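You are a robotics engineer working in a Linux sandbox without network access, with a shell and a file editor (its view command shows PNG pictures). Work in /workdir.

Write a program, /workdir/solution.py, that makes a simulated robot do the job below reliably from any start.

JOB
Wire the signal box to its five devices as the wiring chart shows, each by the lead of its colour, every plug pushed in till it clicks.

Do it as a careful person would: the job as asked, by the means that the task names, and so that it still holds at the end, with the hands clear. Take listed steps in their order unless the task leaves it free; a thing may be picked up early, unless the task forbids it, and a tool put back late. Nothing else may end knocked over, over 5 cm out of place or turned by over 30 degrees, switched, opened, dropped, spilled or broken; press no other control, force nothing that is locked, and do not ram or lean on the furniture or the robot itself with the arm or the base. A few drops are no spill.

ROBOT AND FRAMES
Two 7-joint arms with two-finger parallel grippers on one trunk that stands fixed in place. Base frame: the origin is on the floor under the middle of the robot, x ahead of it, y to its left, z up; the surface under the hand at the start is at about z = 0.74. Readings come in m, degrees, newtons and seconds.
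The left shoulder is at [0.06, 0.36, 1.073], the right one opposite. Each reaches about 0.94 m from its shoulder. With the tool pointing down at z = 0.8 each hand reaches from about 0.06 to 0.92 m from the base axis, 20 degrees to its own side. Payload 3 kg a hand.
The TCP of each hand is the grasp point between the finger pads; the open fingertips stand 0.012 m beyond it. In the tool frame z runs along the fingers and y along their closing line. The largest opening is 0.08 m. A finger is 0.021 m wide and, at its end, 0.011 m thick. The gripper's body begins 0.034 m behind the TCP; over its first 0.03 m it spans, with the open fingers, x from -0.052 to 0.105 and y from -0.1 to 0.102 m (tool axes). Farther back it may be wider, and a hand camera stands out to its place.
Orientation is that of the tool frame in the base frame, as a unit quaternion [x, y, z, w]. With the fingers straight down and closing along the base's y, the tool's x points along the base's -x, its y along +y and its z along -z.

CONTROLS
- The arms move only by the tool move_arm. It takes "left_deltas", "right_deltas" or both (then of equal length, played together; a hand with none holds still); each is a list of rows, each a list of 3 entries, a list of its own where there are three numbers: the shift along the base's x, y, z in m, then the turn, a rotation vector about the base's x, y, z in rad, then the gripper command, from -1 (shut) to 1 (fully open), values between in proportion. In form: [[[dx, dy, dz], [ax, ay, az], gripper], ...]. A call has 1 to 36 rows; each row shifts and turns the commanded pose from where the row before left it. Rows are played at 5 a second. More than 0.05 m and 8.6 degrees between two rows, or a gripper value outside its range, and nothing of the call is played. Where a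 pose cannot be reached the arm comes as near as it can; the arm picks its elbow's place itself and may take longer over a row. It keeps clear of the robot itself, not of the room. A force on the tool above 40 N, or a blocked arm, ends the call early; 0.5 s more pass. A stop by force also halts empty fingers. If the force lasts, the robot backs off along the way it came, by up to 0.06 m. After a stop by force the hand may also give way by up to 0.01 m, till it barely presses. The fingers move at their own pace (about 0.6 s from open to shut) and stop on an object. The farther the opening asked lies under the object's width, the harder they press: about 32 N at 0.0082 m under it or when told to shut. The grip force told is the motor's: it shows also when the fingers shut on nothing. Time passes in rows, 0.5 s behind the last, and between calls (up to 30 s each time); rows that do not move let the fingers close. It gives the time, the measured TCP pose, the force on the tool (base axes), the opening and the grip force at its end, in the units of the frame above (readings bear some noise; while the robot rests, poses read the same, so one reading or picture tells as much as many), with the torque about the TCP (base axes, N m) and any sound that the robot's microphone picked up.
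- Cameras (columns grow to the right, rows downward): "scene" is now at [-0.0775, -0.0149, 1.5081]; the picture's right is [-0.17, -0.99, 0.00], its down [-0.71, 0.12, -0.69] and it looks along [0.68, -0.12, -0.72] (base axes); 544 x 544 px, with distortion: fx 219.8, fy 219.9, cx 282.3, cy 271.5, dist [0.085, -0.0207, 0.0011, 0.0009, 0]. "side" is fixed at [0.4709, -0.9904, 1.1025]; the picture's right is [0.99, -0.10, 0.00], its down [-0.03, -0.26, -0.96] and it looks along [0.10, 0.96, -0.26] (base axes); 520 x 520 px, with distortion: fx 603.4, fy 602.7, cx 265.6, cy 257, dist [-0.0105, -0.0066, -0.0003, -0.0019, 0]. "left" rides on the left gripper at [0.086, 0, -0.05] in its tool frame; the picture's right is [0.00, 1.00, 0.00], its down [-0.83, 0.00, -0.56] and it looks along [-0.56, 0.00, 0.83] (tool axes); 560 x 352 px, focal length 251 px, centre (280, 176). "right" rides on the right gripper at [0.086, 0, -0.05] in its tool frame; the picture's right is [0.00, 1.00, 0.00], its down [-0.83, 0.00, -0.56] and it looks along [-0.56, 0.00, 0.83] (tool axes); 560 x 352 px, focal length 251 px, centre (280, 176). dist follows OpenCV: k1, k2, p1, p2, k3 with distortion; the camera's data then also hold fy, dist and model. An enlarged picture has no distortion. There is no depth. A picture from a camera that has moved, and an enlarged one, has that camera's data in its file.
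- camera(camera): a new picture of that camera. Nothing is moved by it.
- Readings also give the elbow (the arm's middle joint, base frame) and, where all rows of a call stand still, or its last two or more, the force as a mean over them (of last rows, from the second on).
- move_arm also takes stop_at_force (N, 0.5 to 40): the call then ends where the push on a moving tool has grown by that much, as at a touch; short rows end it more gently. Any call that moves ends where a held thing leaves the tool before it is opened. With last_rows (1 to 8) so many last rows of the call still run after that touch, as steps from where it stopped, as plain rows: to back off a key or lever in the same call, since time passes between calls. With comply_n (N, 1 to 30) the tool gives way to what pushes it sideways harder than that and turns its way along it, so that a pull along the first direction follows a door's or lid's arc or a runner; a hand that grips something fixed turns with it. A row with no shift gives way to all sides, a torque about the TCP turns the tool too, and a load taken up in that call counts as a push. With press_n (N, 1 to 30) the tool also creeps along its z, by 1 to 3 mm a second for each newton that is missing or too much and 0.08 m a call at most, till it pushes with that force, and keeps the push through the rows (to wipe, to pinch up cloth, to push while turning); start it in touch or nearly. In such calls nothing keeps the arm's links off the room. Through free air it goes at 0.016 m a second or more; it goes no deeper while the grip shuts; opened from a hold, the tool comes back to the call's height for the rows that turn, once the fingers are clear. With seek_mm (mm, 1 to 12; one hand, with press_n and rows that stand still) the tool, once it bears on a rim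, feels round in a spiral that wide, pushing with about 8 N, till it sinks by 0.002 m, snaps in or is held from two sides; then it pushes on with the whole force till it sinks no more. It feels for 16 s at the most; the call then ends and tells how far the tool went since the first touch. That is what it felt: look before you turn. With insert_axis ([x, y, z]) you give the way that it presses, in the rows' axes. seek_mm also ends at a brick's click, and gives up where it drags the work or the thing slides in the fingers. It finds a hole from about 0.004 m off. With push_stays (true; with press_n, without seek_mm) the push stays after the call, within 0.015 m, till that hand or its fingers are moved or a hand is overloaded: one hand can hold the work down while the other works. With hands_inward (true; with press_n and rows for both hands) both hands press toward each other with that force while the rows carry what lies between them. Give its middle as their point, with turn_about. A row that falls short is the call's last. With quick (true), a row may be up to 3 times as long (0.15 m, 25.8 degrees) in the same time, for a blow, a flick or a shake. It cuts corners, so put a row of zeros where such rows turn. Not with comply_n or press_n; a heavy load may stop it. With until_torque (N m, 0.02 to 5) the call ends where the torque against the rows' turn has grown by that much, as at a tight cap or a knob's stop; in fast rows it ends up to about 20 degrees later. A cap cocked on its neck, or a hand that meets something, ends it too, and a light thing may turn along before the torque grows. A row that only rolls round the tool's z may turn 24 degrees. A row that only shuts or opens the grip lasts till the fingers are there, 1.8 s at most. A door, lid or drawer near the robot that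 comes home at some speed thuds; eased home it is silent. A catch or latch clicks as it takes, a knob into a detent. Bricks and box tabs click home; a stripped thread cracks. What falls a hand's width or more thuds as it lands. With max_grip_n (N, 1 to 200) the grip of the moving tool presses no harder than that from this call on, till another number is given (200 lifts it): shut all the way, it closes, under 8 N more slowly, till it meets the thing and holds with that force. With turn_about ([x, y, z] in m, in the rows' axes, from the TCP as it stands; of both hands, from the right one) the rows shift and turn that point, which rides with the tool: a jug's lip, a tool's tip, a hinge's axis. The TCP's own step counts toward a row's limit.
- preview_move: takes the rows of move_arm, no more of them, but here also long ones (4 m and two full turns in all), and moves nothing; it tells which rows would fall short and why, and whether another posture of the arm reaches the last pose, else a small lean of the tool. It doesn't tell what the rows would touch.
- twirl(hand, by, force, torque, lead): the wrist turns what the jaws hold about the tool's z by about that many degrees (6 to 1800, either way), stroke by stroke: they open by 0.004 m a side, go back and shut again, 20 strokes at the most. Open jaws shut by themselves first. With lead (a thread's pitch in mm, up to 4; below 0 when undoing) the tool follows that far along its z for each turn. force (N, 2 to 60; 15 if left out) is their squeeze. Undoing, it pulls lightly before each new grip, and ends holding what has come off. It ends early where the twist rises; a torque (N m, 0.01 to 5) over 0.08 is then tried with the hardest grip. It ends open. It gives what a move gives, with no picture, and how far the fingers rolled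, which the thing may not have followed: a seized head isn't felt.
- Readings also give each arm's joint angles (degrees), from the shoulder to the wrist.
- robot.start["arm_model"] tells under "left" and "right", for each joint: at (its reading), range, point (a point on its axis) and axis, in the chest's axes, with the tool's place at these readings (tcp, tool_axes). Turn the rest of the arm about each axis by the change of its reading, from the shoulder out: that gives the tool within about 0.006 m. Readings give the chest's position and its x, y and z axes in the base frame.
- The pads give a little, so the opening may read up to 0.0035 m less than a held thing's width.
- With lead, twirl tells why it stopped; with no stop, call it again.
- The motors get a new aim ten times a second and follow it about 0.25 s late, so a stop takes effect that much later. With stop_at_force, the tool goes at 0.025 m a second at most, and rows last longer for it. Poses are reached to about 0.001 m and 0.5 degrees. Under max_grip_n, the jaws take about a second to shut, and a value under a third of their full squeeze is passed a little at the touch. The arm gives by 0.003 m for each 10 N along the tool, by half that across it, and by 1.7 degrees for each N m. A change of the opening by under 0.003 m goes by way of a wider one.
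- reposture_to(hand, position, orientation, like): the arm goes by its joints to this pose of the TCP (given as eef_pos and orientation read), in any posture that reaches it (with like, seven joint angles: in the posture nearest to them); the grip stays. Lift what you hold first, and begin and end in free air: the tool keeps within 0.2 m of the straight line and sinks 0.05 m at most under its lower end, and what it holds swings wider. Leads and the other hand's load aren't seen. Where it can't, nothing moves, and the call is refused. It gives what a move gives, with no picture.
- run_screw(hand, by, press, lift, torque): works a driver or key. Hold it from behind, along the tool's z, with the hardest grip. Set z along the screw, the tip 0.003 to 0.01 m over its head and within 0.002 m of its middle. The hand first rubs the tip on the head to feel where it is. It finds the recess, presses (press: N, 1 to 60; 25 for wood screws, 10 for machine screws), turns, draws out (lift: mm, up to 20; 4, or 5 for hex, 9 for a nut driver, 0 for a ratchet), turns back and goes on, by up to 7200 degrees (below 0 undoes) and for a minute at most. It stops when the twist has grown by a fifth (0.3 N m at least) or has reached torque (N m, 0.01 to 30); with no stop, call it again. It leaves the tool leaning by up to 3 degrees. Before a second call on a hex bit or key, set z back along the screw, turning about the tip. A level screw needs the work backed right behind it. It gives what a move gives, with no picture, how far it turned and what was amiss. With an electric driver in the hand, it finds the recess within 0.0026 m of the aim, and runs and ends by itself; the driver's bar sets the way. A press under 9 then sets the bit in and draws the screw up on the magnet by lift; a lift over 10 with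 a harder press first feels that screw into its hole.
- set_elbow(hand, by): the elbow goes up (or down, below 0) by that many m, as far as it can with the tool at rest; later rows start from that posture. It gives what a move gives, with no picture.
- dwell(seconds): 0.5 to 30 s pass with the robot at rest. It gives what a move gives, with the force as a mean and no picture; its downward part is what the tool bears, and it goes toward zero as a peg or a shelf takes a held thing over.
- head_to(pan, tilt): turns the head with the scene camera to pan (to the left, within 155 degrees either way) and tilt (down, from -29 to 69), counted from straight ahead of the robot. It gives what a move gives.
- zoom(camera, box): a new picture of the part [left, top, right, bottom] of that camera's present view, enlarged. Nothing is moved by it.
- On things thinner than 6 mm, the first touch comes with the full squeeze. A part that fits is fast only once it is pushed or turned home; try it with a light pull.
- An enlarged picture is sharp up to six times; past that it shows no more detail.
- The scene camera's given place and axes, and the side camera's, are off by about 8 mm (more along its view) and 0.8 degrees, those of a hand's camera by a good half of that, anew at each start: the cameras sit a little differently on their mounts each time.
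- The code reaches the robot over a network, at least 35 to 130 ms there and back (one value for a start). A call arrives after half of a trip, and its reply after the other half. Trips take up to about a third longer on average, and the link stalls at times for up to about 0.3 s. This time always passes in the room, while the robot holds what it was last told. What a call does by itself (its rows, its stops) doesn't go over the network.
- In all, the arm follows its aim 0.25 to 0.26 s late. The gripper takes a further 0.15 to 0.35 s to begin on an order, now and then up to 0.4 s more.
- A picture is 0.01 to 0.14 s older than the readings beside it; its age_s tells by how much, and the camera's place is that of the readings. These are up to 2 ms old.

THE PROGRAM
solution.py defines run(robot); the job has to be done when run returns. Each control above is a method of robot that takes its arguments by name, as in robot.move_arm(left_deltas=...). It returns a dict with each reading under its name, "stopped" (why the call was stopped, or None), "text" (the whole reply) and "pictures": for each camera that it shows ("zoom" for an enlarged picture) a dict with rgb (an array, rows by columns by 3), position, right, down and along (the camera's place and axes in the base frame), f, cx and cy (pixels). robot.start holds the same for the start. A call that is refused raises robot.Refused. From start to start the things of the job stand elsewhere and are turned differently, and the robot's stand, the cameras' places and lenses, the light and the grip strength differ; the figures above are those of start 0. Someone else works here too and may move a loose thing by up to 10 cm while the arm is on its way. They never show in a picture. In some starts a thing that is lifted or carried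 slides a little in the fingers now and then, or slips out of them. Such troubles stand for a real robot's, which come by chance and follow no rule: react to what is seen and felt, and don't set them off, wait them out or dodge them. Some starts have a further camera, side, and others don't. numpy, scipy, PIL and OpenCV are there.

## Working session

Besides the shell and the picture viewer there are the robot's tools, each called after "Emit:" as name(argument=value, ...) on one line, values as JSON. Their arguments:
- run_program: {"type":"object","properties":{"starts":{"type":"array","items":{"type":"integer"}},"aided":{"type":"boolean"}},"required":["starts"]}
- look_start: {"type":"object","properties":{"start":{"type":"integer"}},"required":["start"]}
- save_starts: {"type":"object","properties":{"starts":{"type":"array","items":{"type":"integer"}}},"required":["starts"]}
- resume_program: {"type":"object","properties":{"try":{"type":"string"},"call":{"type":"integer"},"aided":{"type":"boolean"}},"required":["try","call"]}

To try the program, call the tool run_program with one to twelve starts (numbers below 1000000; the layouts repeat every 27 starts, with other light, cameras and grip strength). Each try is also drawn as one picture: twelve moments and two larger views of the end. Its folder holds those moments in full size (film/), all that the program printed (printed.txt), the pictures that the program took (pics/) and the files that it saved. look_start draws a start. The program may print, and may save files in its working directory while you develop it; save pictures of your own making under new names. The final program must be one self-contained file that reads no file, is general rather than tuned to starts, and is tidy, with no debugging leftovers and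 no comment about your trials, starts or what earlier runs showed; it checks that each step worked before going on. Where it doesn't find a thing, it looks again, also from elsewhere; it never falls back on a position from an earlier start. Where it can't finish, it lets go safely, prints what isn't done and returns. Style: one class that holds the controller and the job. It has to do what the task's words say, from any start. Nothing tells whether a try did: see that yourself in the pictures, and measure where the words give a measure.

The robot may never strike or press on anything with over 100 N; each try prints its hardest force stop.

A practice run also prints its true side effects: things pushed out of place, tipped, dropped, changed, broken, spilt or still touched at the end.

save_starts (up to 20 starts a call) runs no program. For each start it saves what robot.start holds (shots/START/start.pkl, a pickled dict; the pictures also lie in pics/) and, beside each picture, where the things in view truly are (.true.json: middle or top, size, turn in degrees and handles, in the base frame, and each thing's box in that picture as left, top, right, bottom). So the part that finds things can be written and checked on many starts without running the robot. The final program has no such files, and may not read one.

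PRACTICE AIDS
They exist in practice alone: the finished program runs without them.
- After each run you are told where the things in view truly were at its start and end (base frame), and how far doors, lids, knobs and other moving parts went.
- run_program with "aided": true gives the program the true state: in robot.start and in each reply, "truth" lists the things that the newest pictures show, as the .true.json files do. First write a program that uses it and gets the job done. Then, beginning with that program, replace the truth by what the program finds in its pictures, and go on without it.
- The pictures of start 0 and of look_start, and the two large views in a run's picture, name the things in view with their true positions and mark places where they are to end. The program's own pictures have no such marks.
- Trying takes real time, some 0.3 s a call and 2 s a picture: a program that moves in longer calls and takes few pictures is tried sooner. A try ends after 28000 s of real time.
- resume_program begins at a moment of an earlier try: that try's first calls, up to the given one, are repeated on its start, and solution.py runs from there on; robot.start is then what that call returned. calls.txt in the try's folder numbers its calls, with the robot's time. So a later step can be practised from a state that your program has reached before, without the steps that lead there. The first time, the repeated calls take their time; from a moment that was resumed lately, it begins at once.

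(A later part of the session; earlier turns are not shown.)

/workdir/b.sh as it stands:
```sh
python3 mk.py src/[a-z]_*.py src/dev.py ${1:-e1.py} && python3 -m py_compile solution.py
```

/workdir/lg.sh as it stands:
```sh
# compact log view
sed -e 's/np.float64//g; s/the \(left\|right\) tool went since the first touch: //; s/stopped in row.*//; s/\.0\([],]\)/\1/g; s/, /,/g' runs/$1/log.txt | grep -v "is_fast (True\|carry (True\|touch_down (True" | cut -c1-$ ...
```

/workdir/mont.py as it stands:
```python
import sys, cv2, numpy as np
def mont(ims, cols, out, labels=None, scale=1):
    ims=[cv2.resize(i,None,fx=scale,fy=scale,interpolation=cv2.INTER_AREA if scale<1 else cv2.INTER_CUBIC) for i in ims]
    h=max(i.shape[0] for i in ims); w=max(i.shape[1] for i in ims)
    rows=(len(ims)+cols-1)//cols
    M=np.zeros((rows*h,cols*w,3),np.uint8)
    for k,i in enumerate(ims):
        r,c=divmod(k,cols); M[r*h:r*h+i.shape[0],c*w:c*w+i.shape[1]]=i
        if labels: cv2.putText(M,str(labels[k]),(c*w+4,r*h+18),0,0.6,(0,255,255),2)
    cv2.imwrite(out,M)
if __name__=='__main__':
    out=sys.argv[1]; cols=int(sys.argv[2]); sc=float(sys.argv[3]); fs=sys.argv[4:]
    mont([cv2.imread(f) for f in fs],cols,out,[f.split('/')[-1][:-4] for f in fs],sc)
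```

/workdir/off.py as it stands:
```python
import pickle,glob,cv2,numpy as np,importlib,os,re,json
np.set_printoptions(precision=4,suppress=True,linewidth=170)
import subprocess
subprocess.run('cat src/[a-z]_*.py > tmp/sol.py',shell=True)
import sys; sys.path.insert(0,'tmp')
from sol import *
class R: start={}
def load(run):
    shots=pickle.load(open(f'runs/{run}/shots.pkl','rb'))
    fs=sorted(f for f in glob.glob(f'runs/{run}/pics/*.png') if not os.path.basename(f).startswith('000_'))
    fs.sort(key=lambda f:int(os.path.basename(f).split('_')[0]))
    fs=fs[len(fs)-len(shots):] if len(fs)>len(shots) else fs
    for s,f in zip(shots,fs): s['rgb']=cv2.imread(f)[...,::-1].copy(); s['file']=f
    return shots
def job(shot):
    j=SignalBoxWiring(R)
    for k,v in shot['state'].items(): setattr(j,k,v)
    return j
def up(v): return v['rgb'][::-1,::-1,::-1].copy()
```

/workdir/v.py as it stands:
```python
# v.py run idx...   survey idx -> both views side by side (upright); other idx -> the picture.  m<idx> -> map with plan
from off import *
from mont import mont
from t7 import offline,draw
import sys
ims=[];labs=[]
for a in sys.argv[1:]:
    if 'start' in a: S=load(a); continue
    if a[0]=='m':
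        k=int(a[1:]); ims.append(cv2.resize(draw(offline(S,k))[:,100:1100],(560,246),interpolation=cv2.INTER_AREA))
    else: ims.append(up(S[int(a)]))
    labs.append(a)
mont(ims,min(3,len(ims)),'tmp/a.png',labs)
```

Emit:
run_program(starts=[13,14,20,23,25,26])

```text
start 13: the program ran to its end; ended at 575 s after 311 calls; force stops 0; side effects: none; picture: runs/010_start13/film.png
truly, at the start (base frame, m): blue lead middle [0.68, -0.152, 0.744]; blue plug middle [0.636, 0.105, 0.749], turned 21.0 degrees; blue plug middle [0.676, -0.418, 0.748], turned -178.0 degrees; green lead middle [0.473, 0.007, 0.744]; green plug middle [0.475, 0.274, 0.748], turned -1.0 degrees; green plug middle [0.465, -0.259, 0.748], turned 179.0 degrees; red lead middle [0.621, -0.005, 0.745]; red plug middle [0.574, 0.256, 0.748], turned -169.0 degrees; red plug middle [0.7, -0.255, 0.749], turned 26.0 degrees; yellow lead middle [0.663, -0.077, 0.743]; yellow plug middle [0.677, 0.189, 0.749], turned -1.0 degrees; yellow plug middle [0.654, -0.344, 0.749], turned 179.0 degrees; white lead middle [0.529, -0.089, 0.744]; white plug middle [0.507, 0.177, 0.748], turned 4.0 degrees; white plug middle [0.546, -0.355, 0.748], turned -176.0 degrees; setting torch middle [0.52, 0.504, 0.803], turned -90.0 degrees
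truly, at the end (base frame, m): blue lead middle [0.589, 0.071, 0.757]; blue plug middle [0.702, 0.23, 0.78], turned -90.0 degrees; blue plug middle [0.702, -0.076, 0.781], turned -85.0 degrees; green lead middle [0.564, 0.116, 0.759]; green plug middle [0.702, 0.145, 0.78], turned -90.0 degrees; green plug middle [0.702, 0.062, 0.78], turned -90.0 degrees; red lead middle [0.579, -0.136, 0.755]; red plug middle [0.702, -0.122, 0.78], turned 90.0 degrees; red plug middle [0.702, -0.205, 0.78], turned 91.0 degrees; yellow lead middle [0.632, -0.101, 0.768]; yellow plug middle [0.702, 0.016, 0.78], turned -89.0 degrees; yellow plug middle [0.702, -0.29, 0.78], turned -91.0 degrees; white lead middle [0.59, -0.205, 0.762]; white plug middle [0.702, -0.03, 0.78], turned -91.0 degrees; white plug middle [0.702, -0.375, 0.78], turned -89.0 degrees; short top plate middle [0.612, -0.585, 0.757], turned -88.0 degrees
seated 10 clock 575.1 real 1001

start 14: the program ran to its end; ended at 839 s after 414 calls; force stops 0; side effects: none; picture: runs/010_start14/film.png
truly, at the start (base frame, m): blue lead middle [0.635, -0.19, 0.747]; blue plug middle [0.622, 0.077, 0.748], turned -175.0 degrees; blue plug middle [0.681, -0.45, 0.748], turned 15.0 degrees; green lead middle [0.454, -0.161, 0.744]; green plug middle [0.45, 0.105, 0.748], turned 0.0 degrees; green plug middle [0.451, -0.428, 0.748], turned -180.0 degrees; red lead middle [0.683, -0.223, 0.75]; red plug middle [0.689, 0.04, 0.748], turned -171.0 degrees; red plug middle [0.618, -0.478, 0.748], turned -23.0 degrees; yellow lead middle [0.629, -0.049, 0.744]; yellow plug middle [0.568, 0.21, 0.748], turned 12.0 degrees; yellow plug middle [0.686, -0.308, 0.748], turned -173.0 degrees; white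 lead middle [0.508, -0.121, 0.744]; white plug middle [0.511, 0.145, 0.748], turned -1.0 degrees; white plug middle [0.499, -0.387, 0.748], turned 179.0 degrees; long foot plate middle [0.518, -0.635, 0.757], turned -90.0 degrees
truly, at the end (base frame, m): blue lead middle [0.585, 0.019, 0.758]; blue plug middle [0.702, 0.18, 0.78], turned 91.0 degrees; blue plug middle [0.702, -0.126, 0.78], turned 90.0 degrees; green lead middle [0.563, 0.063, 0.759]; green plug middle [0.702, 0.095, 0.779], turned -85.0 degrees; green plug middle [0.702, 0.012, 0.78], turned -89.0 degrees; red lead middle [0.566, -0.211, 0.758]; red plug middle [0.702, -0.172, 0.78], turned 89.0 degrees; red plug middle [0.702, -0.255, 0.78], turned 91.0 degrees; yellow lead middle [0.582, -0.181, 0.759]; yellow plug middle [0.702, -0.034, 0.78], turned -93.0 degrees; yellow plug middle [0.702, -0.34, 0.78], turned -91.0 degrees; white lead middle [0.59, -0.253, 0.764]; white plug middle [0.702, -0.08, 0.78], turned -89.0 degrees; white plug middle [0.701, -0.425, 0.78], turned -91.0 degrees; short top plate middle [0.612, -0.635, 0.757], turned -88.0 degrees
seated 10 clock 838.6 real 1319

start 20: the program ran to its end; ended at 874 s after 430 calls; force stops 1, the hardest at 45 N; side effects: none; picture: runs/010_start20/film.png
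truly, at the start (base frame, m): blue lead middle [0.585, -0.067, 0.743]; blue plug middle [0.548, 0.197, 0.749], turned 7.0 degrees; blue plug middle [0.62, -0.331, 0.749], turned 7.0 degrees; green lead middle [0.395, 0.072, 0.744]; green plug middle [0.402, 0.339, 0.748], turned -2.0 degrees; green plug middle [0.381, -0.194, 0.748], turned 178.0 degrees; red lead middle [0.511, 0.094, 0.743]; red plug middle [0.546, 0.357, 0.749], turned 174.0 degrees; red plug middle [0.48, -0.17, 0.749], turned -7.0 degrees; yellow lead middle [0.533, 0.078, 0.745]; yellow plug middle [0.497, 0.338, 0.748], turned 178.0 degrees; yellow plug middle [0.577, -0.182, 0.748], turned 6.0 degrees; white lead middle [0.452, -0.002, 0.744]; white plug middle [0.446, 0.265, 0.748], turned 1.0 degrees; white plug middle [0.452, -0.268, 0.748], turned -179.0 degrees; short top plate middle [0.562, -0.485, 0.757], turned -88.0 degrees
truly, at the end (base frame, m): blue lead middle [0.533, 0.17, 0.757]; blue plug middle [0.652, 0.33, 0.78], turned -89.0 degrees; blue plug middle [0.652, 0.024, 0.78], turned -90.0 degrees; green lead middle [0.513, 0.218, 0.76]; green plug middle [0.652, 0.246, 0.78], turned -91.0 degrees; green plug middle [0.652, 0.162, 0.78], turned -89.0 degrees; red lead middle [0.538, -0.031, 0.761]; red plug middle [0.652, -0.022, 0.78], turned 89.0 degrees; red plug middle [0.652, -0.105, 0.779], turned 94.0 degrees; yellow lead middle [0.533, -0.032, 0.758]; yellow plug middle [0.652, 0.116, 0.78], turned 92.0 degrees; yellow plug middle [0.652, -0.189, 0.78], turned 86.0 degrees; white lead middle [0.539, -0.095, 0.763]; white plug middle [0.652, 0.07, 0.779], turned -85.0 degrees; white plug middle [0.652, -0.274, 0.779], turned -95.0 degrees; short top plate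 middle [0.562, -0.485, 0.757], turned -88.0 degrees
seated 10 clock 873.7 real 1400

start 23: the program ran to its end; ended at 717 s after 369 calls; force stops 0; side effects: none; picture: runs/010_start23/film.png
truly, at the start (base frame, m): blue lead middle [0.609, -0.115, 0.745]; blue plug middle [0.589, 0.142, 0.748], turned 166.0 degrees; blue plug middle [0.667, -0.37, 0.748], turned -4.0 degrees; green lead middle [0.431, -0.032, 0.744]; green plug middle [0.427, 0.235, 0.748], turned 0.0 degrees; green plug middle [0.43, -0.298, 0.748], turned -180.0 degrees; red lead middle [0.644, -0.129, 0.744]; red plug middle [0.686, 0.132, 0.748], turned -4.0 degrees; red plug middle [0.606, -0.39, 0.748], turned 174.0 degrees; yellow lead middle [0.671, -0.028, 0.743]; yellow plug middle [0.667, 0.229, 0.749], turned -12.0 degrees; yellow plug middle [0.645, -0.273, 0.749], turned -35.0 degrees; white lead middle [0.537, 0.058, 0.744]; white plug middle [0.581, 0.321, 0.748], turned -10.0 degrees; white plug middle [0.489, -0.204, 0.748], turned 170.0 degrees; setting torch middle [0.52, 0.554, 0.803], turned -90.0 degrees
truly, at the end (base frame, m): blue lead middle [0.605, 0.094, 0.759]; blue plug middle [0.702, 0.28, 0.78], turned 90.0 degrees; blue plug middle [0.702, -0.026, 0.78], turned 91.0 degrees; green lead middle [0.564, 0.166, 0.759]; green plug middle [0.702, 0.195, 0.78], turned -90.0 degrees; green plug middle [0.702, 0.112, 0.78], turned -89.0 degrees; red lead middle [0.576, -0.098, 0.756]; red plug middle [0.702, -0.071, 0.78], turned 91.0 degrees; red plug middle [0.702, -0.155, 0.78], turned 90.0 degrees; yellow lead middle [0.608, -0.094, 0.76]; yellow plug middle [0.702, 0.066, 0.78], turned 91.0 degrees; yellow plug middle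 [0.702, -0.24, 0.78], turned 91.0 degrees; white lead middle [0.591, -0.155, 0.763]; white plug middle [0.702, 0.02, 0.78], turned -91.0 degrees; white plug middle [0.703, -0.325, 0.78], turned -90.0 degrees; short top plate middle [0.612, -0.535, 0.757], turned -88.0 degrees
seated 10 clock 716.9 real 1224

start 25: the program ran to its end; ended at 649 s after 333 calls; force stops 1, the hardest at 40 N; side effects: none; picture: runs/010_start25/film.png
truly, at the start (base frame, m): blue lead middle [0.612, -0.178, 0.743]; blue plug middle [0.605, 0.089, 0.749], turned -4.0 degrees; blue plug middle [0.618, -0.444, 0.749], turned 1.0 degrees; green lead middle [0.449, -0.066, 0.744]; green plug middle [0.442, 0.201, 0.748], turned 1.0 degrees; green plug middle [0.45, -0.332, 0.748], turned -179.0 degrees; red lead middle [0.559, -0.076, 0.743]; red plug middle [0.555, 0.191, 0.749], turned -179.0 degrees; red plug middle [0.564, -0.342, 0.749], turned -179.0 degrees; yellow lead middle [0.689, -0.124, 0.743]; yellow plug middle [0.691, 0.143, 0.749], turned 0.0 degrees; yellow plug middle [0.687, -0.39, 0.749], turned 180.0 degrees; white lead middle [0.508, -0.111, 0.744]; white plug middle [0.497, 0.155, 0.748], turned 2.0 degrees; white plug middle [0.513, -0.378, 0.748], turned -178.0 degrees; setting torch middle [0.52, 0.504, 0.803], turned -90.0 degrees
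truly, at the end (base frame, m): blue lead middle [0.588, 0.063, 0.757]; blue plug middle [0.702, 0.23, 0.78], turned 91.0 degrees; blue plug middle [0.702, -0.076, 0.78], turned 89.0 degrees; green lead middle [0.563, 0.115, 0.76]; green plug middle [0.702, 0.145, 0.78], turned -91.0 degrees; green plug middle [0.702, 0.062, 0.78], turned -89.0 degrees; red lead middle [0.587, -0.13, 0.773]; red plug middle [0.702, -0.122, 0.78], turned 90.0 degrees; red plug middle [0.702, -0.205, 0.78], turned 90.0 degrees; yellow lead middle [0.593, -0.126, 0.783]; yellow plug middle [0.702, 0.016, 0.78], turned -91.0 degrees; yellow plug middle [0.702, -0.29, 0.78], turned -91.0 degrees; white lead middle [0.59, -0.192, 0.773]; white plug middle [0.702, -0.03, 0.78], turned 92.0 degrees; white plug middle [0.703, -0.374, 0.78], turned 89.0 degrees; short top plate middle [0.612, -0.585, 0.757], turned -88.0 degrees
seated 10 clock 648.7 real 1123

start 26: the program ran to its end; ended at 1046 s after 533 calls; force stops 1, the hardest at 40 N; side effects: none; picture: runs/010_start26/film.png
truly, at the start (base frame, m): blue lead middle [0.731, -0.106, 0.744]; blue plug middle [0.737, 0.161, 0.748], turned 180.0 degrees; blue plug middle [0.731, -0.372, 0.748], turned -1.0 degrees; green lead middle [0.533, 0.056, 0.744]; green plug middle [0.568, 0.32, 0.748], turned -8.0 degrees; green plug middle [0.492, -0.208, 0.748], turned 171.0 degrees; red lead middle [0.684, 0.054, 0.744]; red plug middle [0.64, 0.317, 0.748], turned -169.0 degrees; red plug middle [0.735, -0.207, 0.748], turned 8.0 degrees; yellow lead middle [0.707, 0.02, 0.745]; yellow plug middle [0.721, 0.286, 0.748], turned 0.0 degrees; yellow plug middle [0.658, -0.241, 0.748], turned 169.0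 degrees; white lead middle [0.603, -0.098, 0.744]; white plug middle [0.558, 0.164, 0.749], turned 12.0 degrees; white plug middle [0.64, -0.362, 0.748], turned -171.0 degrees; setting torch middle [0.57, 0.554, 0.803], turned -90.0 degrees
truly, at the end (base frame, m): blue lead middle [0.635, 0.12, 0.756]; blue plug middle [0.752, 0.28, 0.779], turned 88.0 degrees; blue plug middle [0.752, -0.026, 0.78], turned 90.0 degrees; green lead middle [0.692, 0.1, 0.773]; green plug middle [0.752, 0.195, 0.78], turned -90.0 degrees; green plug middle [0.752, 0.112, 0.78], turned -89.0 degrees; red lead middle [0.643, -0.132, 0.76]; red plug middle [0.752, -0.072, 0.78], turned -90.0 degrees; red plug middle [0.752, -0.155, 0.78], turned -89.0 degrees; yellow lead middle [0.642, -0.103, 0.756]; yellow plug middle [0.752, 0.066, 0.779], turned -87.0 degrees; yellow plug middle [0.751, -0.24, 0.78], turned -88.0 degrees; white lead middle [0.643, -0.152, 0.767]; white plug middle [0.752, 0.02, 0.78], turned -89.0 degrees; white plug middle [0.752, -0.325, 0.78], turned -91.0 degrees; short top plate middle [0.662, -0.535, 0.757], turned -88.0 degrees
seated 10 clock 1045.8 real 1873
```

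```bash
cd /workdir && mkdir -p bak && cp -r src bak/src_010
cat > an.sh <<'EOF'
for r in "$@"; do echo "== $r"; sh lg.sh $r 400 | awk '/survey/{s=$3} /STOP|HEARD|False|not ok|no reach|sweep|drag|lay_down|Error|push .*\]  *[^h]*$/{print s,$0}' | grep -v "move not ok feel" | sed -e 's/  */ /g' | cut -c1-175; done
EOF
sh an.sh 010_start13 010_start20 010_start25
```

```text
== 010_start13
#14 58.2 touch_down (False,'dz 4.2',0)
#14 63.1 touch_down (False,'dz 3.6',0)
#14 67.3 sweep ('right',[-36.4,-162.2,14.9,0,0,20],[-89,0,0])
#16 86.0 touch_down (False,'dz 20.8',0)
#16 88.8 move not ok sweep {'right': [-0.4,-1,-13.2,0,0,0]} 
#16 91.0 touch_down (False,'dz 5.8',0)
#16 94.9 sweep ('right',[-42.2,-328.4,14.9,30,0,20],[-73.7,-42.6,0])
#18 118.6 sweep ('left',[-32.6,162.2,15.6,0,0,30],[-70.7,0,0])
#20 150.8 STOP ['push_home','_push'] 1.3 
#24 195.6 STOP ['push_home','_push'] 0.5 
#28 237.4 STOP ['push_home','_push'] 1.9 
#32 289.7 STOP ['push_home','_push'] 1.0 
#36 335.4 STOP ['push_home','_push'] 1.2 
#40 378.0 STOP ['push_home','_push'] 0.8 
#44 419.6 STOP ['push_home','_push'] 1.3 
#48 463.9 STOP ['push_home','_push'] 1.5 
#52 508.2 STOP ['push_home','_push'] 0.8 
#56 523.4 no reach {'right': ([-252.3,-225.3,15.3,-89.2,0,25],[-21,92,46.8,0,0,25])}
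== 010_start20
#14 62.2 sweep ('right',[-37,-350.3,14.9,0,0,20],[-70.7,0,0])
#16 100.8 STOP ['push_home','_push'] 0.9 
#16 118.5 push [0.0045,-0.0009,0.0013] None [-28,259.1,53,1.6,-0.8,25.3] [-5.9,14.4,1.1]
#16 122.0 STOP ['push_home','_push'] 6.6 
#16 122.0 push_home (False,(0.2603),[-5,-1.4,0.9,1.5,-0.7,0.5],0.0154)
#16 123.5 STOP ['carry','lay_down'] 5.8 
#16 123.5 carry (False,0.0154,[-5.3,1.3,2.1])
#16 124.5 STOP ['lay_down','plug_in'] 8.2 
#16 126.2 lay_down ('left',[-220,263.9,15.3,0,0,25])
#20 155.4 drag ('left',[-109.9,196.6,12,70.2,0,0],[-83.2,0,0])
#22 177.3 sweep ('left',[-192.8,231.9,14.9,-60,0,-20],[34.7,-60.1,0])
#24 194.2 touch_down (False,'dz 5.5',0)
#24 199.1 touch_down (False,'dz 5.4',0)
#24 202.0 sweep ('left',[-144.4,212.8,14.9,-60,0,-20],[29.2,-50.6,0])
#26 236.2 STOP ['push_home','_push'] 0.7 
#30 275.4 touch_down (False,'dz 5.4',0)
#30 280.2 touch_down (False,'dz 5.4',0)
#30 282.3 STOP ['sweep','try_shift'] 2.9 
#30 283.1 sweep ('right',[-136.6,-148.8,14.9,60,0,-20],[28.8,49.9,0])
#32 300.0 touch_down (False,'dz 5.3',0)
#32 302.8 move not ok sweep {'right': [-6.7,-4.5,-1.2,-2.5,-1.1,1.5]} 
#32 304.9 move not ok touch_down {'right': [-5.9,-3.5,-0.7,-1.8,-1.6,1.7]} 
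#32 304.9 touch_down (False,'dz 5.4',0)
#32 305.9 STOP ['sweep','try_shift'] 3.0 
#32 306.7 sweep ('right',[-116.2,-113.7,14.9,60,0,-20],[28.8,49.8,0])
#34 340.2 STOP ['push_home','_push'] 1.2 
#38 382.5 STOP ['push_home','_push'] 1.4 
#42 411.3 touch_down (False,'dz 14.3',0.005)
#42 411.3 pick_up ([1.11,-12,0.032,0.005],False,0.0326)
#45 437.9 STOP ['drag','try_shift'] 1.2 
#45 438.9 STOP ['drag','try_shift'] 1.9 
#45 440.1 drag ('left',[-124.2,89,12,78.2,0,0],[45,-77.9,0])
#47 481.6 STOP ['push_home','_push'] 1.3 
#51 507.7 touch_down (False,'dz 15.3',0.005)
#51 507.7 pick_up ([0.8,0,0.034,0.005],False,0.0342)
#54 535.3 drag ('right',[-156.8,-143.1,12,-74.1,0,0],[-36.5,-21.1,0])
#56 571.2 STOP ['push_home','_push'] 1.2 
#60 613.8 STOP ['drag','try_shift'] 1.3 
#60 615.0 drag ('left',[-199.4,132,12,84.8,0,0],[20.2,-35,0])
#62 649.4 STOP ['push_home','_push'] 1.7 
#66 695.3 STOP ['push_home','_push'] 0.9 
#66 698.5 push [0.0066,0.0001,0.0001] 
#66 713.5 move not ok withdraw {'right': [98.1,-1.5,-106.7,-0.1,0,0.7]} 
#66 714.4 move not ok travel {'left': [-57.4,183.9,17.2,0,0.1,14.8],'right': [110.8,-74.7,-244.6,-0.4,-0.3,43.8]} 
#66 715.4 move not ok travel {'left': [-45.1,146.5,13.6,0,0,11.7],'right': [108.5,-74.7,-243.2,-0.5,-0.3,43.8]} 
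#70 755.3 STOP ['push_home','_push'] 2.8 
#74 801.2 STOP ['push_home','_push'] 1.2 
#74 809.6 move not ok withdraw {'left': [98.1,0,-122.8,0,0,0]} 
#74 811.2 move not ok travel {'left': [112.1,5.3,-261.7,0.1,-0,42.6],'right': [-57.1,-223.4,17.3,-0.4,-0.1,15.5]} 
#74 812.2 move not ok travel {'left': [111.2,5.9,-260.4,0.3,0,42.6],'right': [-48.7,-187.2,14.9,0,0,12.8]} 
#78 860.0 STOP ['push_home','_push'] 1.4 
== 010_start25
#14 56.8 sweep ('right',[-29.6,20.1,15.6,0,0,30],[-80.1,0,0])
#16 78.5 sweep ('right',[-26.2,-296.9,15.6,0,0,30],[-71.2,0,0])
#18 117.0 STOP ['push_home','_push'] 1.5 
#22 148.6 sweep ('left',[-52.4,103.3,14.9,0,0,20],[-56,0,0])
#24 182.2 STOP ['push_home','_push'] 2.1 
#28 223.6 STOP ['push_home','_push'] 1.1 
#32 247.7 STOP ['touch_down','pick_up'] 1.1 
#32 265.2 STOP ['push_home','_push'] 0.9 
#36 309.9 carry (False,0,[-0.5,0.7,-1.4])
#36 311.1 lay_down ('right',[-165,-174.7,15.3,0,0,25])
#39 336.5 drag ('right',[-230.7,-270.6,12,-87.1,0,0],[35.8,20.7,0])
#41 360.3 pick_up ([1.44,-24,0.045,0.005],False,0.0455)
#44 400.9 STOP ['push_home','_push'] 0.9 
#52 493.4 STOP ['push_home','_push'] 1.1 
#56 536.7 STOP ['push_home','_push'] 1.7 
#60 583.6 STOP ['push_home','_push'] 0.6 
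#64 597.6 no reach {'right': ([-263.6,-238,15.3,-100.5,0,25],[-21,92.2,46.8,0,0,25])}
#64 636.3 STOP ['push_home','_push'] 0.5 
```

```bash
cd /workdir && sed -i 's/s\/stopped in row.\*\/\/;/s\/stopped in row [0-9]* ([a-z ]*)\/\/; s\/: it sank.*\/\/; s\/; the commanded.*\/\/;/' lg.sh && cat lg.sh | tail -1 && grep -h "STOP" runs/010_*/log.txt | sed -e 's/^ *[0-9.]* *STOP//; s/\] [0-9.]* /] /; s/row [0-9]*//; s/(left hand)//; s/(right hand)//; s/[0-9.]* N/N/g' | cut -c1-170| sort | uniq -c | sort -rn | head -20; sed -n '/^ 69[0-9]/,/^ 72[0-9]/p' runs/010_start20/log.txt | cut -c1-250;  sed -n '/^ 100.8/,/^ 129/p' runs/010_start20/log.txt | cut -c1-280
```

```text
sed -e 's/np.float64//g; s/the \(left\|right\) tool went since the first touch: //; s/stopped in row [0-9]* ([a-z ]*)//; s/: it sank.*//; s/; the commanded.*//; s/\.0\([],]\)/\1/g; s/, /,/g' runs/$1/log.txt | grep -v "is_fast (True\|carry (True\|touch_down (True" | cut -c1-${2:-170}
     34  ['push_home', '_push'] stopped in  : the force on the tool changed by as much as was asked; the commanded pose now lies on the row's line
     24  ['push_home', '_push'] stopped in  : the force on the tool changed by as much as was asked; the commanded pose now lies on the row's lin
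      5  ['sweep', 'try_shift'] stopped in  : the force on the tool changed by as much as was asked; the commanded pose now lies on the row's lin
      4  ['lay_down', 'plug_in'] stopped in  : the force on the tool changed by as much as was asked; the commanded pose now lies on the row's lin
      4  ['drag', 'try_shift'] stopped in  : the force on the tool changed by as much as was asked; the commanded pose now lies on the row's lin
      3  ['drag', 'try_shift'] stopped in  : the force on the tool changed by as much as was asked; the commanded pose now lies on the row's line
      3  ['carry', 'lay_down'] stopped in  : the force on the tool changed by as much as was asked; the commanded pose now lies on the row's lin
      2  ['sweep', 'try_shift'] stopped in  : the force on the tool changed by as much as was asked; the commanded pose now lies on the row's line
      1  ['touch_down', 'sweep'] stopped in  : the force on the tool passed its limit at N (the readings are from after the stop); the commande
      1  ['touch_down', 'pick_up'] stopped in  : the force on the tool passed its limit at N (the readings are from after the stop); the command
      1  ['sweep', 'try_shift'] stopped in  : the force on the tool passed its limit at N (the readings are from after the stop); the commande
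      1  ['lay_down', 'plug_in'] stopped in  : the force on the tool changed by as much as was asked; the commanded pose now lies on the row's line
      1  ['lay_down', 'plug_in'] stopped in  : the force on the tool changed by as much as was asked; the commanded pose now lies on the row's li
      1  ['carry', 'plug_in'] stopped in  : the force on the tool changed by as much as was asked; the commanded pose now lies on the row's lin
      1  ['carry', 'plug_in'] stopped in  : the force on the tool changed by as much as was asked; the commanded pose now lies on the row's li
      1  ['carry', 'lay_down'] stopped in  : the force on the tool changed by as much as was asked; the commanded pose now lies on the row's line
 691.1 carry (True, 0.0154, [-1.2, 0.6, -0.7])
 695.3    STOP ['push_home', '_push'] 0.9 stopped in row 3 (right hand): the force on the tool changed by as much as was asked; the commanded pose now lies on the row's lin
 698.5   push the right tool went since the first touch: [0.0066, 0.0001, 0.0001] stopped in row 5 (right hand): it sank and bears again, or is held from two sides; the commanded pose is now the measured one [-25.4, -344.5, 47.4, -0.3, -0.3, 24.8] [1
 699.7 is_fast (True, [-25.4, -344.5, 47.4, -0.3, -0.3, 25.0], [3.5, -0.0, -0.2])
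 707.2   push the right tool went since the first touch: [0.0078, 0.0005, 0.0002] heard: snap stopped in row 5 (right hand): it sank and bears again, or is held from two sides; the commanded pose is now the measured one [-24.6, -344.0, 47.5, -0.4, -0
 710.9 is_fast (True, [-24.6, -344.0, 47.4, -0.4, -0.2, 25.0], [5.3, 0.6, -1.7])
 710.9 push_home (True, np.float64(-0.3451), [-0.3, 1.0, -0.4, -0.4, -0.2, -0.2], 0.0154)
 713.5      move not ok withdraw {'right': [98.1, -1.5, -106.7, -0.1, 0.0, 0.7]} 
 714.4      move not ok travel {'left': [-57.4, 183.9, 17.2, 0.0, 0.1, 14.8], 'right': [110.8, -74.7, -244.6, -0.4, -0.3, 43.8]} 
 715.4      move not ok travel {'left': [-45.1, 146.5, 13.6, 0.0, 0.0, 11.7], 'right': [108.5, -74.7, -243.2, -0.5, -0.3, 43.8]} 
 717.2 reposture ('left', [-140.0, 170.0, 310.0, 0.0, 0.0, -18.0], [-0.1, -0.6, -0.2, 0.2, -0.1, -0.1])
 723.0 reposture ('right', [-140.0, -270.0, 310.0, 0.0, 0.0, -18.0], [-0.1, 0.0, 0.4, 0.2, -0.2, -0.1])
 100.8    STOP ['push_home', '_push'] 0.9 stopped in row 3 (left hand): the force on the tool changed by as much as was asked; the commanded pose now lies on the row's line
 118.5   push the left tool went since the first touch: [0.0045, -0.0009, 0.0013] None [-28.0, 259.1, 53.0, 1.6, -0.8, 25.3] [-5.9, 14.4, 1.1]
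 120.9 is_fast (True, [-28.1, 258.8, 52.7, 1.6, -0.9, 25.8], [3.3, 13.8, 0.0])
 122.0    STOP ['push_home', '_push'] 6.6 stopped in row 1 (left hand): the force on the tool changed by as much as was asked; the commanded pose now lies on the row's line
 122.0 push_home (False, np.float64(0.2603), [-5.0, -1.4, 0.9, 1.5, -0.7, 0.5], 0.0154)
 123.5    STOP ['carry', 'lay_down'] 5.8 stopped in row 1 (left hand): the force on the tool changed by as much as was asked; the commanded pose now lies on the row's line
 123.5 carry (False, 0.0154, [-5.3, 1.3, 2.1])
 124.5    STOP ['lay_down', 'plug_in'] 8.2 stopped in row 2 (left hand): the force on the tool changed by as much as was asked; the commanded pose now lies on the row's line
 126.2 lay_down ('left', [-220.0, 263.9, 15.3, 0.0, 0.0, 25.0])
 133.8 reposture ('left', [-140.0, 170.0, 310.0, 0.0, 0.0, -18.0], [0.2, -0.3, 0.1, -0.1, -0.1, -0.3])
 133.8 survey #20 seated 0 g(-285,-258,-92) g(-265,263,88) y(-132,-178,-83) y(-181,333,97) w(-215,-332,-89) w(-222,190,92) b(-114,-207,-78) b(-11,267,3) r(-191,-233,-97) r(-128,283,79) j3 -25 -7
 147.0 touch_down (True, 'dz 0.9', 0)
 155.4 drag ('left', [-109.9, 196.6, 12.0, 70.2, 0.0, 0.0], [-83.2, 0.0, 0.0])
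 160.2 survey #22 seated 0 g(-285,-258,-92) g(-265,263,88) y(-134,-174,-87) y(-182,338,98) w(-215,-332,-90) w(-223,189,93) b(-114,-201,-77) b(-108,274,30) r(-191,-233,-97) r(-129,282,81) j3 -33 -5
 173.1 touch_down (True, 'dz 1.0', 0)
 177.3 sweep ('left', [-192.8, 231.9, 14.9, -60.0, 0.0, -20.0], [34.7, -60.1, 0.0])
 181.6 survey #24 seated 0 g(-285,-258,-92) g(-265,263,88) y(-139,-193,-90) y(-176,322,107) w(-215,-332,-90) w(-224,189,93) b(-99,-231,-68) b(-107,254,60) r(-191,-233,-97) r(-130,282,84) j3 -30 -4
 194.2 touch_down (False, 'dz 5.5', 0)
 199.1 touch_down (False, 'dz 5.4', 0)
 202.0 sweep ('left', [-144.4, 212.8, 14.9, -60.0, 0.0, -20.0], [29.2, -50.6, 0.0])
 206.3 survey #26 seated 0 g(-285,-258,-93) g(-265,263,89) y(-151,-207,-96) y(-176,302,108) w(-215,-332,-89) w(-224,190,93) b(-95,-242,-61) b(-62,192,30) r(-187,-253,-96) r(-121,256,93) j3 -28 -4
 213.8 close_look ('left', 'blue', [-62.8, 192.7, 8.5, 30.7, 0.0], [-0.6, -0.9, 0.0, 0.0, 0.0])
 219.4 touch_down (True, 'dz 1.1', 0.0)
 220.6 pick_up ([0.0, 0.0, 0.034, 0.0], [-29.8, -0.0, 22.8], 0.0153)
 231.8 carry (True, 0.0153, [0.4, 0.3, -0.6])
 236.2    STOP ['push_home', '_push'] 0.7 stopped in row 3 (left hand): the force on the tool changed by as much as was asked; the commanded pose now lies on the row's line
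 254.2   push the left tool went since the first touch: [0.0067, -0.0004, 0.0039] heard: snap stopped in row 5 (left hand): it sank and bears again, or is held from two sides; the commanded pose is now the measured one [-25.5, 260.1, 51.2, 0.2, 1.1, 23.7] [-2.0, -1.1, -0.2]
 256.7 is_fast (True, [-25.5, 260.0, 51.1, 0.3, 1.2, 23.8], [3.1, 1.1, -0.4])
 256.7 push_home (True, np.float64(0.2603), [-1.3, -0.3, 3.2, 0.3, 1.2, -1.4], 0.0153)
 262.7 survey #30 seated 1 g(-285,-258,-93) g(-265,263,88) y(-151,-207,-96) y(-176,303,108) w(-215,-332,-90) w(-224,190,93) b(-113,-190,-72) r(-188,-254,-96) r(-121,256,93) j3 24 -4
 275.4 touch_down (False, 'dz 5.4', 0)
 280.2 touch_down (False, 'dz 5.4', 0)
 282.3    STOP ['sweep', 'try_shift'] 2.9 stopped in row 2 (right hand): the force on the tool changed by as much as was asked; the commanded pose now lies on the row's lin
 283.1 sweep ('right', [-136.6, -148.8, 14.9, 60.0, 0.0, -20.0], [28.8, 49.9, 0.0])
 287.2 survey #32 seated 1 g(-285,-258,-93) g(-265,263,88) y(-137,-167,-104) y(-185,332,114) w(-215,-332,-89) w(-224,190,93) b(-98,-155,-79) r(-188,-254,-96) r(-121,256,94) j3 27 -4
 300.0 touch_down (False, 'dz 5.3', 0)
 302.8      move not ok sweep {'right': [-6.7, -4.5, -1.2, -2.5, -1.1, 1.5]} 
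 304.9      move not ok touch_down {'right': [-5.9, -3.5, -0.7, -1.8, -1.6, 1.7]} 
 304.9 touch_down (False, 'dz 5.4', 0)
 305.9    STOP ['sweep', 'try_shift'] 3.0 stopped in row 1 (right hand): the force on the tool passed its limit at 45 N (the readings are from after the stop); the commande
 306.7 sweep ('right', [-116.2, -113.7, 14.9, 60.0, 0.0, -20.0], [28.8, 49.8, 0.0])
 310.8 survey #34 seated 1 g(-285,-258,-92) g(-265,263,88) y(-136,-151,-105) y(-187,337,112) w(-215,-332,-90) w(-224,190,93) b(-90,-143,-75) r(-188,-254,-96) r(-121,256,94) j3 27 -4
 318.1 close_look ('right', 'blue', [-91.0, -143.7, 8.5, 285.0, 0.0], [0.1, -0.5, 0.0, 0.8, 0.0])
 323.6 touch_down (True, 'dz 0.9', 0.0)
 324.9 pick_up ([0.79, 24.0, 0.038, 0.0], [-30.5, 0.0, 21.8], 0.0152)
 336.0 carry (True, 0.0151, [0.0, 1.3, -0.7])
 340.2    STOP ['push_home', '_push'] 1.2 stopped in row 3 (right hand): the force on the tool changed by as much as was asked; the commanded pose now lies on the row's lin
 343.5   push the right tool went since the first touch: [0.0084, 0.0002, 0.0002] heard: snap stopped in row 5 (right hand): it sank and bears again, or is held from two sides; the commanded pose is now the measured one [-24.0, -45.5, 47.5, -0.0, -0.2, 23.9] [-2.3, -0.4, 0.9]
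 345.9 is_fast (True, [-24.0, -45.6, 47.5, -0.0, -0.2, 23.9], [3.6, 1.0, -0.5])
 345.9 push_home (True, np.float64(-0.046), [0.3, 0.4, 0.5, -0.0, -0.2, -0.9], 0.0151)
 351.9 survey #38 seated 2 g(-286,-258,-93) g(-265,263,88) y(-137,-154,-109) y(-187,337,112) w(-215,-332,-90) w(-224,190,91) r(-188,-254,-96) r(-121,256,95) j3 27 -11
 362.2 close_look ('right', 'red', [-188.3, -254.7, 8.5, 264.0, 0.0], [-0.8, -0.2, 0.0, 0.0, 0.0])
 367.1 touch_down (True, 'dz 5.8', 0.005)
 368.3 pick_up ([0.8, 0.0, 0.034, 0.005], [-28.3, 0.0, 26.4], 0.0152)
 378.5 carry (True, 0.0152, [-1.0, 0.1, -0.3])
 382.5    STOP ['push_home', '_push'] 1.4 stopped in row 3 (right hand): the force on the tool changed by as much as was asked; the commanded pose now lies on the row's lin
 386.0   push the right tool went since the first touch: [0.0091, 0.0002, 0.0006] heard: snap stopped in row 5 (right hand): it sank and bears again, or is held from two sides; the commanded pose is now the measured one [-23.3, -174.5, 52.6, 0.1, -0.0, 23.9] [-0.4, 0.5, -0.9]
 388.4 is_fast (True, [-23.3, -174.5, 52.5, 0.1, -0.0, 24.0], [3.9, 0.7, -1.1])
 388.4 push_home (True, np.float64(-0.175), [1.0, 0.5, 0.6, 0.1, -0.0, -1.0], 0.0152)
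 397.3 reposture ('right', [-140.0, -270.0, 310.0, 0.0, 0.0, -18.0], [-0.1, 0.2, 0.1, -0.0, -0.2, 0.1])
 397.3 survey #42 seated 3 g(-285,-258,-93) g(-265,263,88) y(-137,-154,-109) y(-187,337,112) w(-215,-332,-90) w(-224,190,92) r(-121,256,96) j3 27 -5
 406.3 close_look ('left', 'red', [-121.0, 256.1, 8.5, 96.7, 0.0], [-0.1, -1.3, 0.0, 0.0, 0.0])
 411.3 touch_down (False, 'dz 14.3', 0.005)
 411.3 pick_up ([1.11, -12.0, 0.032, 0.005], False, 0.0326)
 420.8 reposture ('left', [-140.0, 170.0, 310.0, 0.0, 0.0, -18.0], [-0.4, -0.7, -0.6, -0.0, -0.2, 0.2])
 420.8 survey #45 seated 3 g(-285,-258,-93) g(-265,263,88) y(-137,-154,-109) y(-187,337,113) w(-215,-332,-90) w(-224,190,92) r(-121,255,95) j3 52 -3
 433.4 touch_down (True, 'dz 0.9', 0)
 437.9    STOP ['drag', 'try_shift'] 1.2 stopped in row 4 (left hand): the force on the tool changed by as much as was asked; the commanded pose now lies on the row's line
 438.9    STOP ['drag', 'try_shift'] 1.9 stopped in row 1 (left hand): the force on the tool changed by as much as was asked; the commanded pose now lies on the row's line
 440.1 drag ('left', [-124.2, 89.0, 12.0, 78.2, 0.0, 0.0], [45.0, -77.9, 0.0])
 444.9 survey #47 seated 3 g(-286,-258,-93) g(-265,263,89) y(-141,-161,-111) y(-186,335,114) w(-215,-332,-90) w(-225,190,92) r(-110,219,96) j3 0 -1
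 452.9 close_look ('left', 'red', [-110.2, 219.1, 8.5, 96.8, 0.0], [-0.1, -1.5, 0.0, 0.0, 0.0])
 458.1 touch_down (True, 'dz 7.2', 0.005)
 459.3 pick_up ([0.96, -12.0, 0.039, 0.005], [-28.4, -0.0, 28.3], 0.0148)
 477.9 carry (True, 0.0148, [-0.0, -0.1, -0.6])
 481.6    STOP ['push_home', '_push'] 1.3 stopped in row 2 (left hand): the force on the tool changed by as much as was asked; the commanded pose now lies on the row's line
 485.1   push the left tool went since the first touch: [0.0089, 0.0002, 0.0004] heard: snap stopped in row 5 (left hand): it sank and bears again, or is held from two sides; the commanded pose is now the measured one [-29.8, -91.9, 54.1, 0.4, 0.5, 23.4] [-0.3, 1.0, 0.4]
 488.7 is_fast (True, [-29.9, -91.9, 54.0, 0.4, 0.4, 23.5], [6.1, -0.7, -1.0])
 488.7 push_home (True, np.float64(-0.092), [-4.7, 0.1, 0.4, 0.4, 0.4, -1.5], 0.0148)
 494.9 survey #51 seated 4 g(-285,-258,-92) g(-265,263,88) y(-142,-189,-72) y(-192,324,84) w(-215,-332,-87) w(-226,183,84) j3 -27 0
 502.8 close_look ('right', 'yellow', [-142.8, -189.4, 8.5, 288.0, 0.0], [-0.8, -0.0, 0.0, 0.0, 0.0])
 507.7 touch_down (False, 'dz 15.3', 0.005)
 507.7 pick_up ([0.8, 0.0, 0.034, 0.005], False, 0.0342)
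 515.7 reposture ('right', [-140.0, -270.0, 310.0, 0.0, 0.0, -18.0], [0.2, -0.2, -0.4, 0.2, -0.1, -0.1])
 515.7 survey #54 seated 4 g(-285,-258,-93) g(-265,263,88) y(-144,-189,-73) y(-191,324,84) w(-215,-332,-87) w(-226,183,84) j3 -28 -13
 528.7 touch_down (True, 'dz 0.8', 0)
 535.3 drag ('right', [-156.8, -143.1, 12.0, -74.1, 0.0, 0.0], [-36.5, -21.1, 0.0])
 540.2 survey #56 seated 4 g(-285,-258,-93) g(-265,263,88) y(-177,-210,-77) y(-186,310,88) w(-215,-332,-87) w(-226,183,84) j3 -25 -15
 550.6 close_look ('right', 'yellow', [-177.8, -210.9, 8.5, 282.8, 0.0], [-0.9, -0.7, 0.0, 0.0, 0.0])
 556.5 touch_down (True, 'dz 1.0', 0.0)
 557.7 pick_up ([0.64, -24.0, 0.045, 0.0], [-29.5, 0.0, 22.9], 0.015)
 567.0 carry (True, 0.015, [0.4, -0.0, 0.1])
 571.2    STOP ['push_home', '_push'] 1.2 stopped in row 3 (right hand): the force on the tool changed by as much as was asked; the commanded pose now lies on the row's lin
 581.5   push the right tool went since the first touch: [0.0061, 0.001, 0.0013] heard: snap stopped in row 5 (right hand): it sank and bears again, or is held from two sides; the commanded pose is now the measured one [-23.0, -258.3, 49.6, -1.7, -0.3, 22.7] [-0.0, -0.6, -2.0]
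 585.3 is_fast (True, [-23.0, -258.3, 49.5, -1.7, -0.3, 22.7], [5.4, 0.7, -1.0])
 585.3 push_home (True, np.float64(-0.26), [0.9, 1.7, 1.4, -1.7, -0.3, -2.5], 0.0149)
 595.3 reposture ('right', [-140.0, -270.0, 310.0, 0.0, 0.0, -18.0], [-0.5, 0.0, -0.1, -0.1, 0.2, -0.1])
 595.3 survey #60 seated 5 g(-285,-258,-93) g(-265,263,88) y(-196,168,86) w(-215,-332,-87) w(-226,183,84) j3 -26 -4
 608.0 touch_down (True, 'dz 1.0', 0)
 613.8    STOP ['drag', 'try_shift'] 1.3 stopped in row 4 (left hand): the force on the tool changed by as much as was asked; the commanded pose now lies on the row's line
 615.0 drag ('left', [-199.4, 132.0, 12.0, 84.8, 0.0, 0.0], [20.2, -35.0, 0.0])
 620.1 survey #62 seated 5 g(-286,-258,-93) g(-265,263,88) y(-174,134,81) w(-215,-332,-87) w(-226,183,84) j3 -21 -1
 629.4 close_look ('left', 'yellow', [-174.9, 134.1, 8.5, 81.8, 0.0], [-0.1, -1.0, 0.0, 0.7, 0.0])
 634.2 touch_down (True, 'dz 6.3', 0.005)
 635.4 pick_up ([0.8, 0.0, 0.034, 0.005], [-27.7, -0.0, 26.8], 0.015)
 645.5 carry (True, 0.015, [0.4, -0.5, 0.1])
 649.4    STOP ['push_home', '_push'] 1.7 stopped in row 3 (left hand): the force on the tool changed by as much as was asked; the commanded pose now lies on the row's line
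 653.0   push the left tool went since the first touch: [0.0091, 0.0, 0.0004] heard: snap stopped in row 5 (left hand): it sank and bears again, or is held from two sides; the commanded pose is now the measured one [-24.1, 46.1, 53.0, 0.4, 0.4, 23.2] [-1.6, -0.6, -0.4]
 656.7 is_fast (True, [-24.1, 46.1, 52.9, 0.4, 0.4, 23.4], [6.1, -0.8, -1.7])
 656.7 push_home (True, np.float64(0.046), [-0.2, 0.0, 0.5, 0.4, 0.4, -1.8], 0.015)
 665.8 reposture ('left', [-140.0, 170.0, 310.0, 0.0, 0.0, -18.0], [0.1, -0.4, 0.2, -0.1, 0.1, 0.1])
 665.8 survey #66 seated 6 g(-285,-258,-92) g(-266,263,89) w(-215,-332,-87) w(-226,183,83) j3 -27 -2
 674.3 close_look ('right', 'white', [-215.7, -333.0, 8.5, 272.3, 0.0], [-0.2, -0.8, 0.0, 1.4, 0.0])
 679.9 touch_down (True, 'dz 1.1', 0.0)
 681.2 pick_up ([0.0, 0.0, 0.034, 0.0], [-30.0, -0.0, 22.7], 0.0154)
 691.1 carry (True, 0.0154, [-1.2, 0.6, -0.7])
 695.3    STOP ['push_home', '_push'] 0.9 stopped in row 3 (right hand): the force on the tool changed by as much as was asked; the commanded pose now lies on the row's lin
 698.5   push the right tool went since the first touch: [0.0066, 0.0001, 0.0001] stopped in row 5 (right hand): it sank and bears again, or is held from two sides; the commanded pose is now the measured one [-25.4, -344.5, 47.4, -0.3, -0.3, 24.8] [1.6, -0.6, -0.2]
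 699.7 is_fast (True, [-25.4, -344.5, 47.4, -0.3, -0.3, 25.0], [3.5, -0.0, -0.2])
 707.2   push the right tool went since the first touch: [0.0078, 0.0005, 0.0002] heard: snap stopped in row 5 (right hand): it sank and bears again, or is held from two sides; the commanded pose is now the measured one [-24.6, -344.0, 47.5, -0.4, -0.3, 25.0] [0.0, 2.0, 0.3]
 710.9 is_fast (True, [-24.6, -344.0, 47.4, -0.4, -0.2, 25.0], [5.3, 0.6, -1.7])
 710.9 push_home (True, np.float64(-0.3451), [-0.3, 1.0, -0.4, -0.4, -0.2, -0.2], 0.0154)
 713.5      move not ok withdraw {'right': [98.1, -1.5, -106.7, -0.1, 0.0, 0.7]} 
 714.4      move not ok travel {'left': [-57.4, 183.9, 17.2, 0.0, 0.1, 14.8], 'right': [110.8, -74.7, -244.6, -0.4, -0.3, 43.8]} 
 715.4      move not ok travel {'left': [-45.1, 146.5, 13.6, 0.0, 0.0, 11.7], 'right': [108.5, -74.7, -243.2, -0.5, -0.3, 43.8]} 
 717.2 reposture ('left', [-140.0, 170.0, 310.0, 0.0, 0.0, -18.0], [-0.1, -0.6, -0.2, 0.2, -0.1, -0.1])
 723.0 reposture ('right', [-140.0, -270.0, 310.0, 0.0, 0.0, -18.0], [-0.1, 0.0, 0.4, 0.2, -0.2, -0.1])
 723.0 survey #70 seated 7 g(-285,-258,-93) g(-265,263,88) w(-234,77,85) j3 -12 8
 732.3 close_look ('left', 'white', [-234.5, 77.5, 8.5, 85.5, 0.0], [0.6, -2.1, 0.0, 0.0, 0.0])
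 738.1 touch_down (True, 'dz 1.0', 0.0)
 739.5 pick_up ([0.0, 0.0, 0.034, 0.0], [-29.7, 0.0, 22.3], 0.0151)
 751.1 carry (True, 0.0151, [-0.6, -0.7, -0.2])
 755.3    STOP ['push_home', '_push'] 2.8 stopped in row 3 (left hand): the force on the tool changed by as much as was asked; the commanded pose now lies on the row's line
 758.5   push the left tool went since the first touch: [0.0077, 0.0002, 0.0004] heard: snap stopped in row 5 (left hand): it sank and bears again, or is held from two sides; the commanded pose is now the measured one [-25.0, 0.2, 47.4, -0.0, -0.2, 24.8] [-0.6, -0.3, 1.2]
 761.0 is_fast (True, [-25.0, 0.2, 47.4, -0.0, -0.2, 25.0], [3.4, -0.3, 0.2])
 761.0 push_home (True, np.float64(0.0), [-1.1, 0.2, -0.1, -0.0, -0.2, -0.3], 0.0151)
 770.0 reposture ('left', [-140.0, 170.0, 310.0, 0.0, 0.0, -18.0], [-0.0, -0.1, 0.1, -0.2, -0.1, -0.1])
 770.0 survey #74 seated 8 g(-286,-258,-93) g(-265,263,88) j3 -16 5
 777.3 close_look ('left', 'green', [-266.0, 263.7, 8.5, 88.5, 0.0], [-0.0, -1.0, 0.0, 0.7, 0.0])
 782.9 touch_down (True, 'dz 0.9', 0.0)
 784.1 pick_up ([0.0, 0.0, 0.034, 0.0], [-31.6, -0.0, 22.8], 0.0149)
 797.0 carry (True, 0.0149, [-0.5, 0.1, -0.2])
 801.2    STOP ['push_home', '_push'] 1.2 stopped in row 3 (left hand): the force on the tool changed by as much as was asked; the commanded pose now lies on the row's line
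 804.7   push the left tool went since the first touch: [0.0087, -0.0001, 0.0007] heard: snap stopped in row 5 (left hand): it sank and bears again, or is held from two sides; the commanded pose is now the measured one [-26.9, 175.3, 47.2, 0.1, -0.0, 24.5] [-1.7, -0.2, 0.1]
 807.2 is_fast (True, [-26.9, 175.2, 47.1, 0.1, -0.0, 24.6], [5.8, 0.6, -1.1])
 807.2 push_home (True, np.float64(0.1753), [-1.2, -0.1, -0.1, 0.1, -0.0, -0.5], 0.0149)
 809.6      move not ok withdraw {'left': [98.1, 0.0, -122.8, 0.0, 0.0, 0.0]} 
 811.2      move not ok travel {'left': [112.1, 5.3, -261.7, 0.1, -0.0, 42.6], 'right': [-57.1, -223.4, 17.3, -0.4, -0.1, 15.5]} 
 812.2      move not ok travel {'left': [111.2, 5.9, -260.4, 0.3, 0.0, 42.6], 'right': [-48.7, -187.2, 14.9, 0.0, 0.0, 12.8]} 
 818.0 reposture ('left', [-140.0, 170.0, 310.0, 0.0, 0.0, -18.0], [-0.3, -0.6, 0.1, 0.0, 0.1, 0.1])
 819.6 reposture ('right', [-140.0, -270.0, 310.0, 0.0, 0.0, -18.0], [-0.3, -0.1, 0.0, 0.1, -0.1, 0.2])
 819.6 survey #78 seated 9 g(-281,-229,-104) j3 13 6
 828.5 close_look ('left', 'green', [-281.6, -229.3, 8.5, 255.7, 0.0], [-2.1, 2.1, 0.0, 0.0, 0.0])
 834.2 touch_down (True, 'dz 1.1', 0.0)
 835.5 pick_up ([0.0, 0.0, 0.034, 0.0], [-30.5, 0.0, 23.2], 0.0152)
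 855.8 carry (True, 0.0152, [0.4, -1.1, -0.2])
 860.0    STOP ['push_home', '_push'] 1.4 stopped in row 3 (left hand): the force on the tool changed by as much as was asked; the commanded pose now lies on the row's line
 863.4   push the left tool went since the first touch: [0.0087, 0.0001, 0.0005] heard: snap stopped in row 5 (left hand): it sank and bears again, or is held from two sides; the commanded pose is now the measured one [-25.1, 92.6, 49.2, -0.0, 0.2, 24.0] [-1.3, 0.0, 0.6]
 864.7 is_fast (True, [-25.1, 92.6, 49.2, 0.1, 0.2, 24.1], [3.5, -0.1, -1.0])
 864.7 push_home (True, np.float64(0.0922), [-0.2, 0.4, 1.1, 0.1, 0.2, -0.8], 0.0152)
 873.7 reposture ('left', [-140.0, 170.0, 310.0, 0.0, 0.0, -18.0], [-0.5, 0.1, -0.3, 0.1, -0.4, -0.1])
 873.7 survey #82 seated 10  j3 -30 7
```

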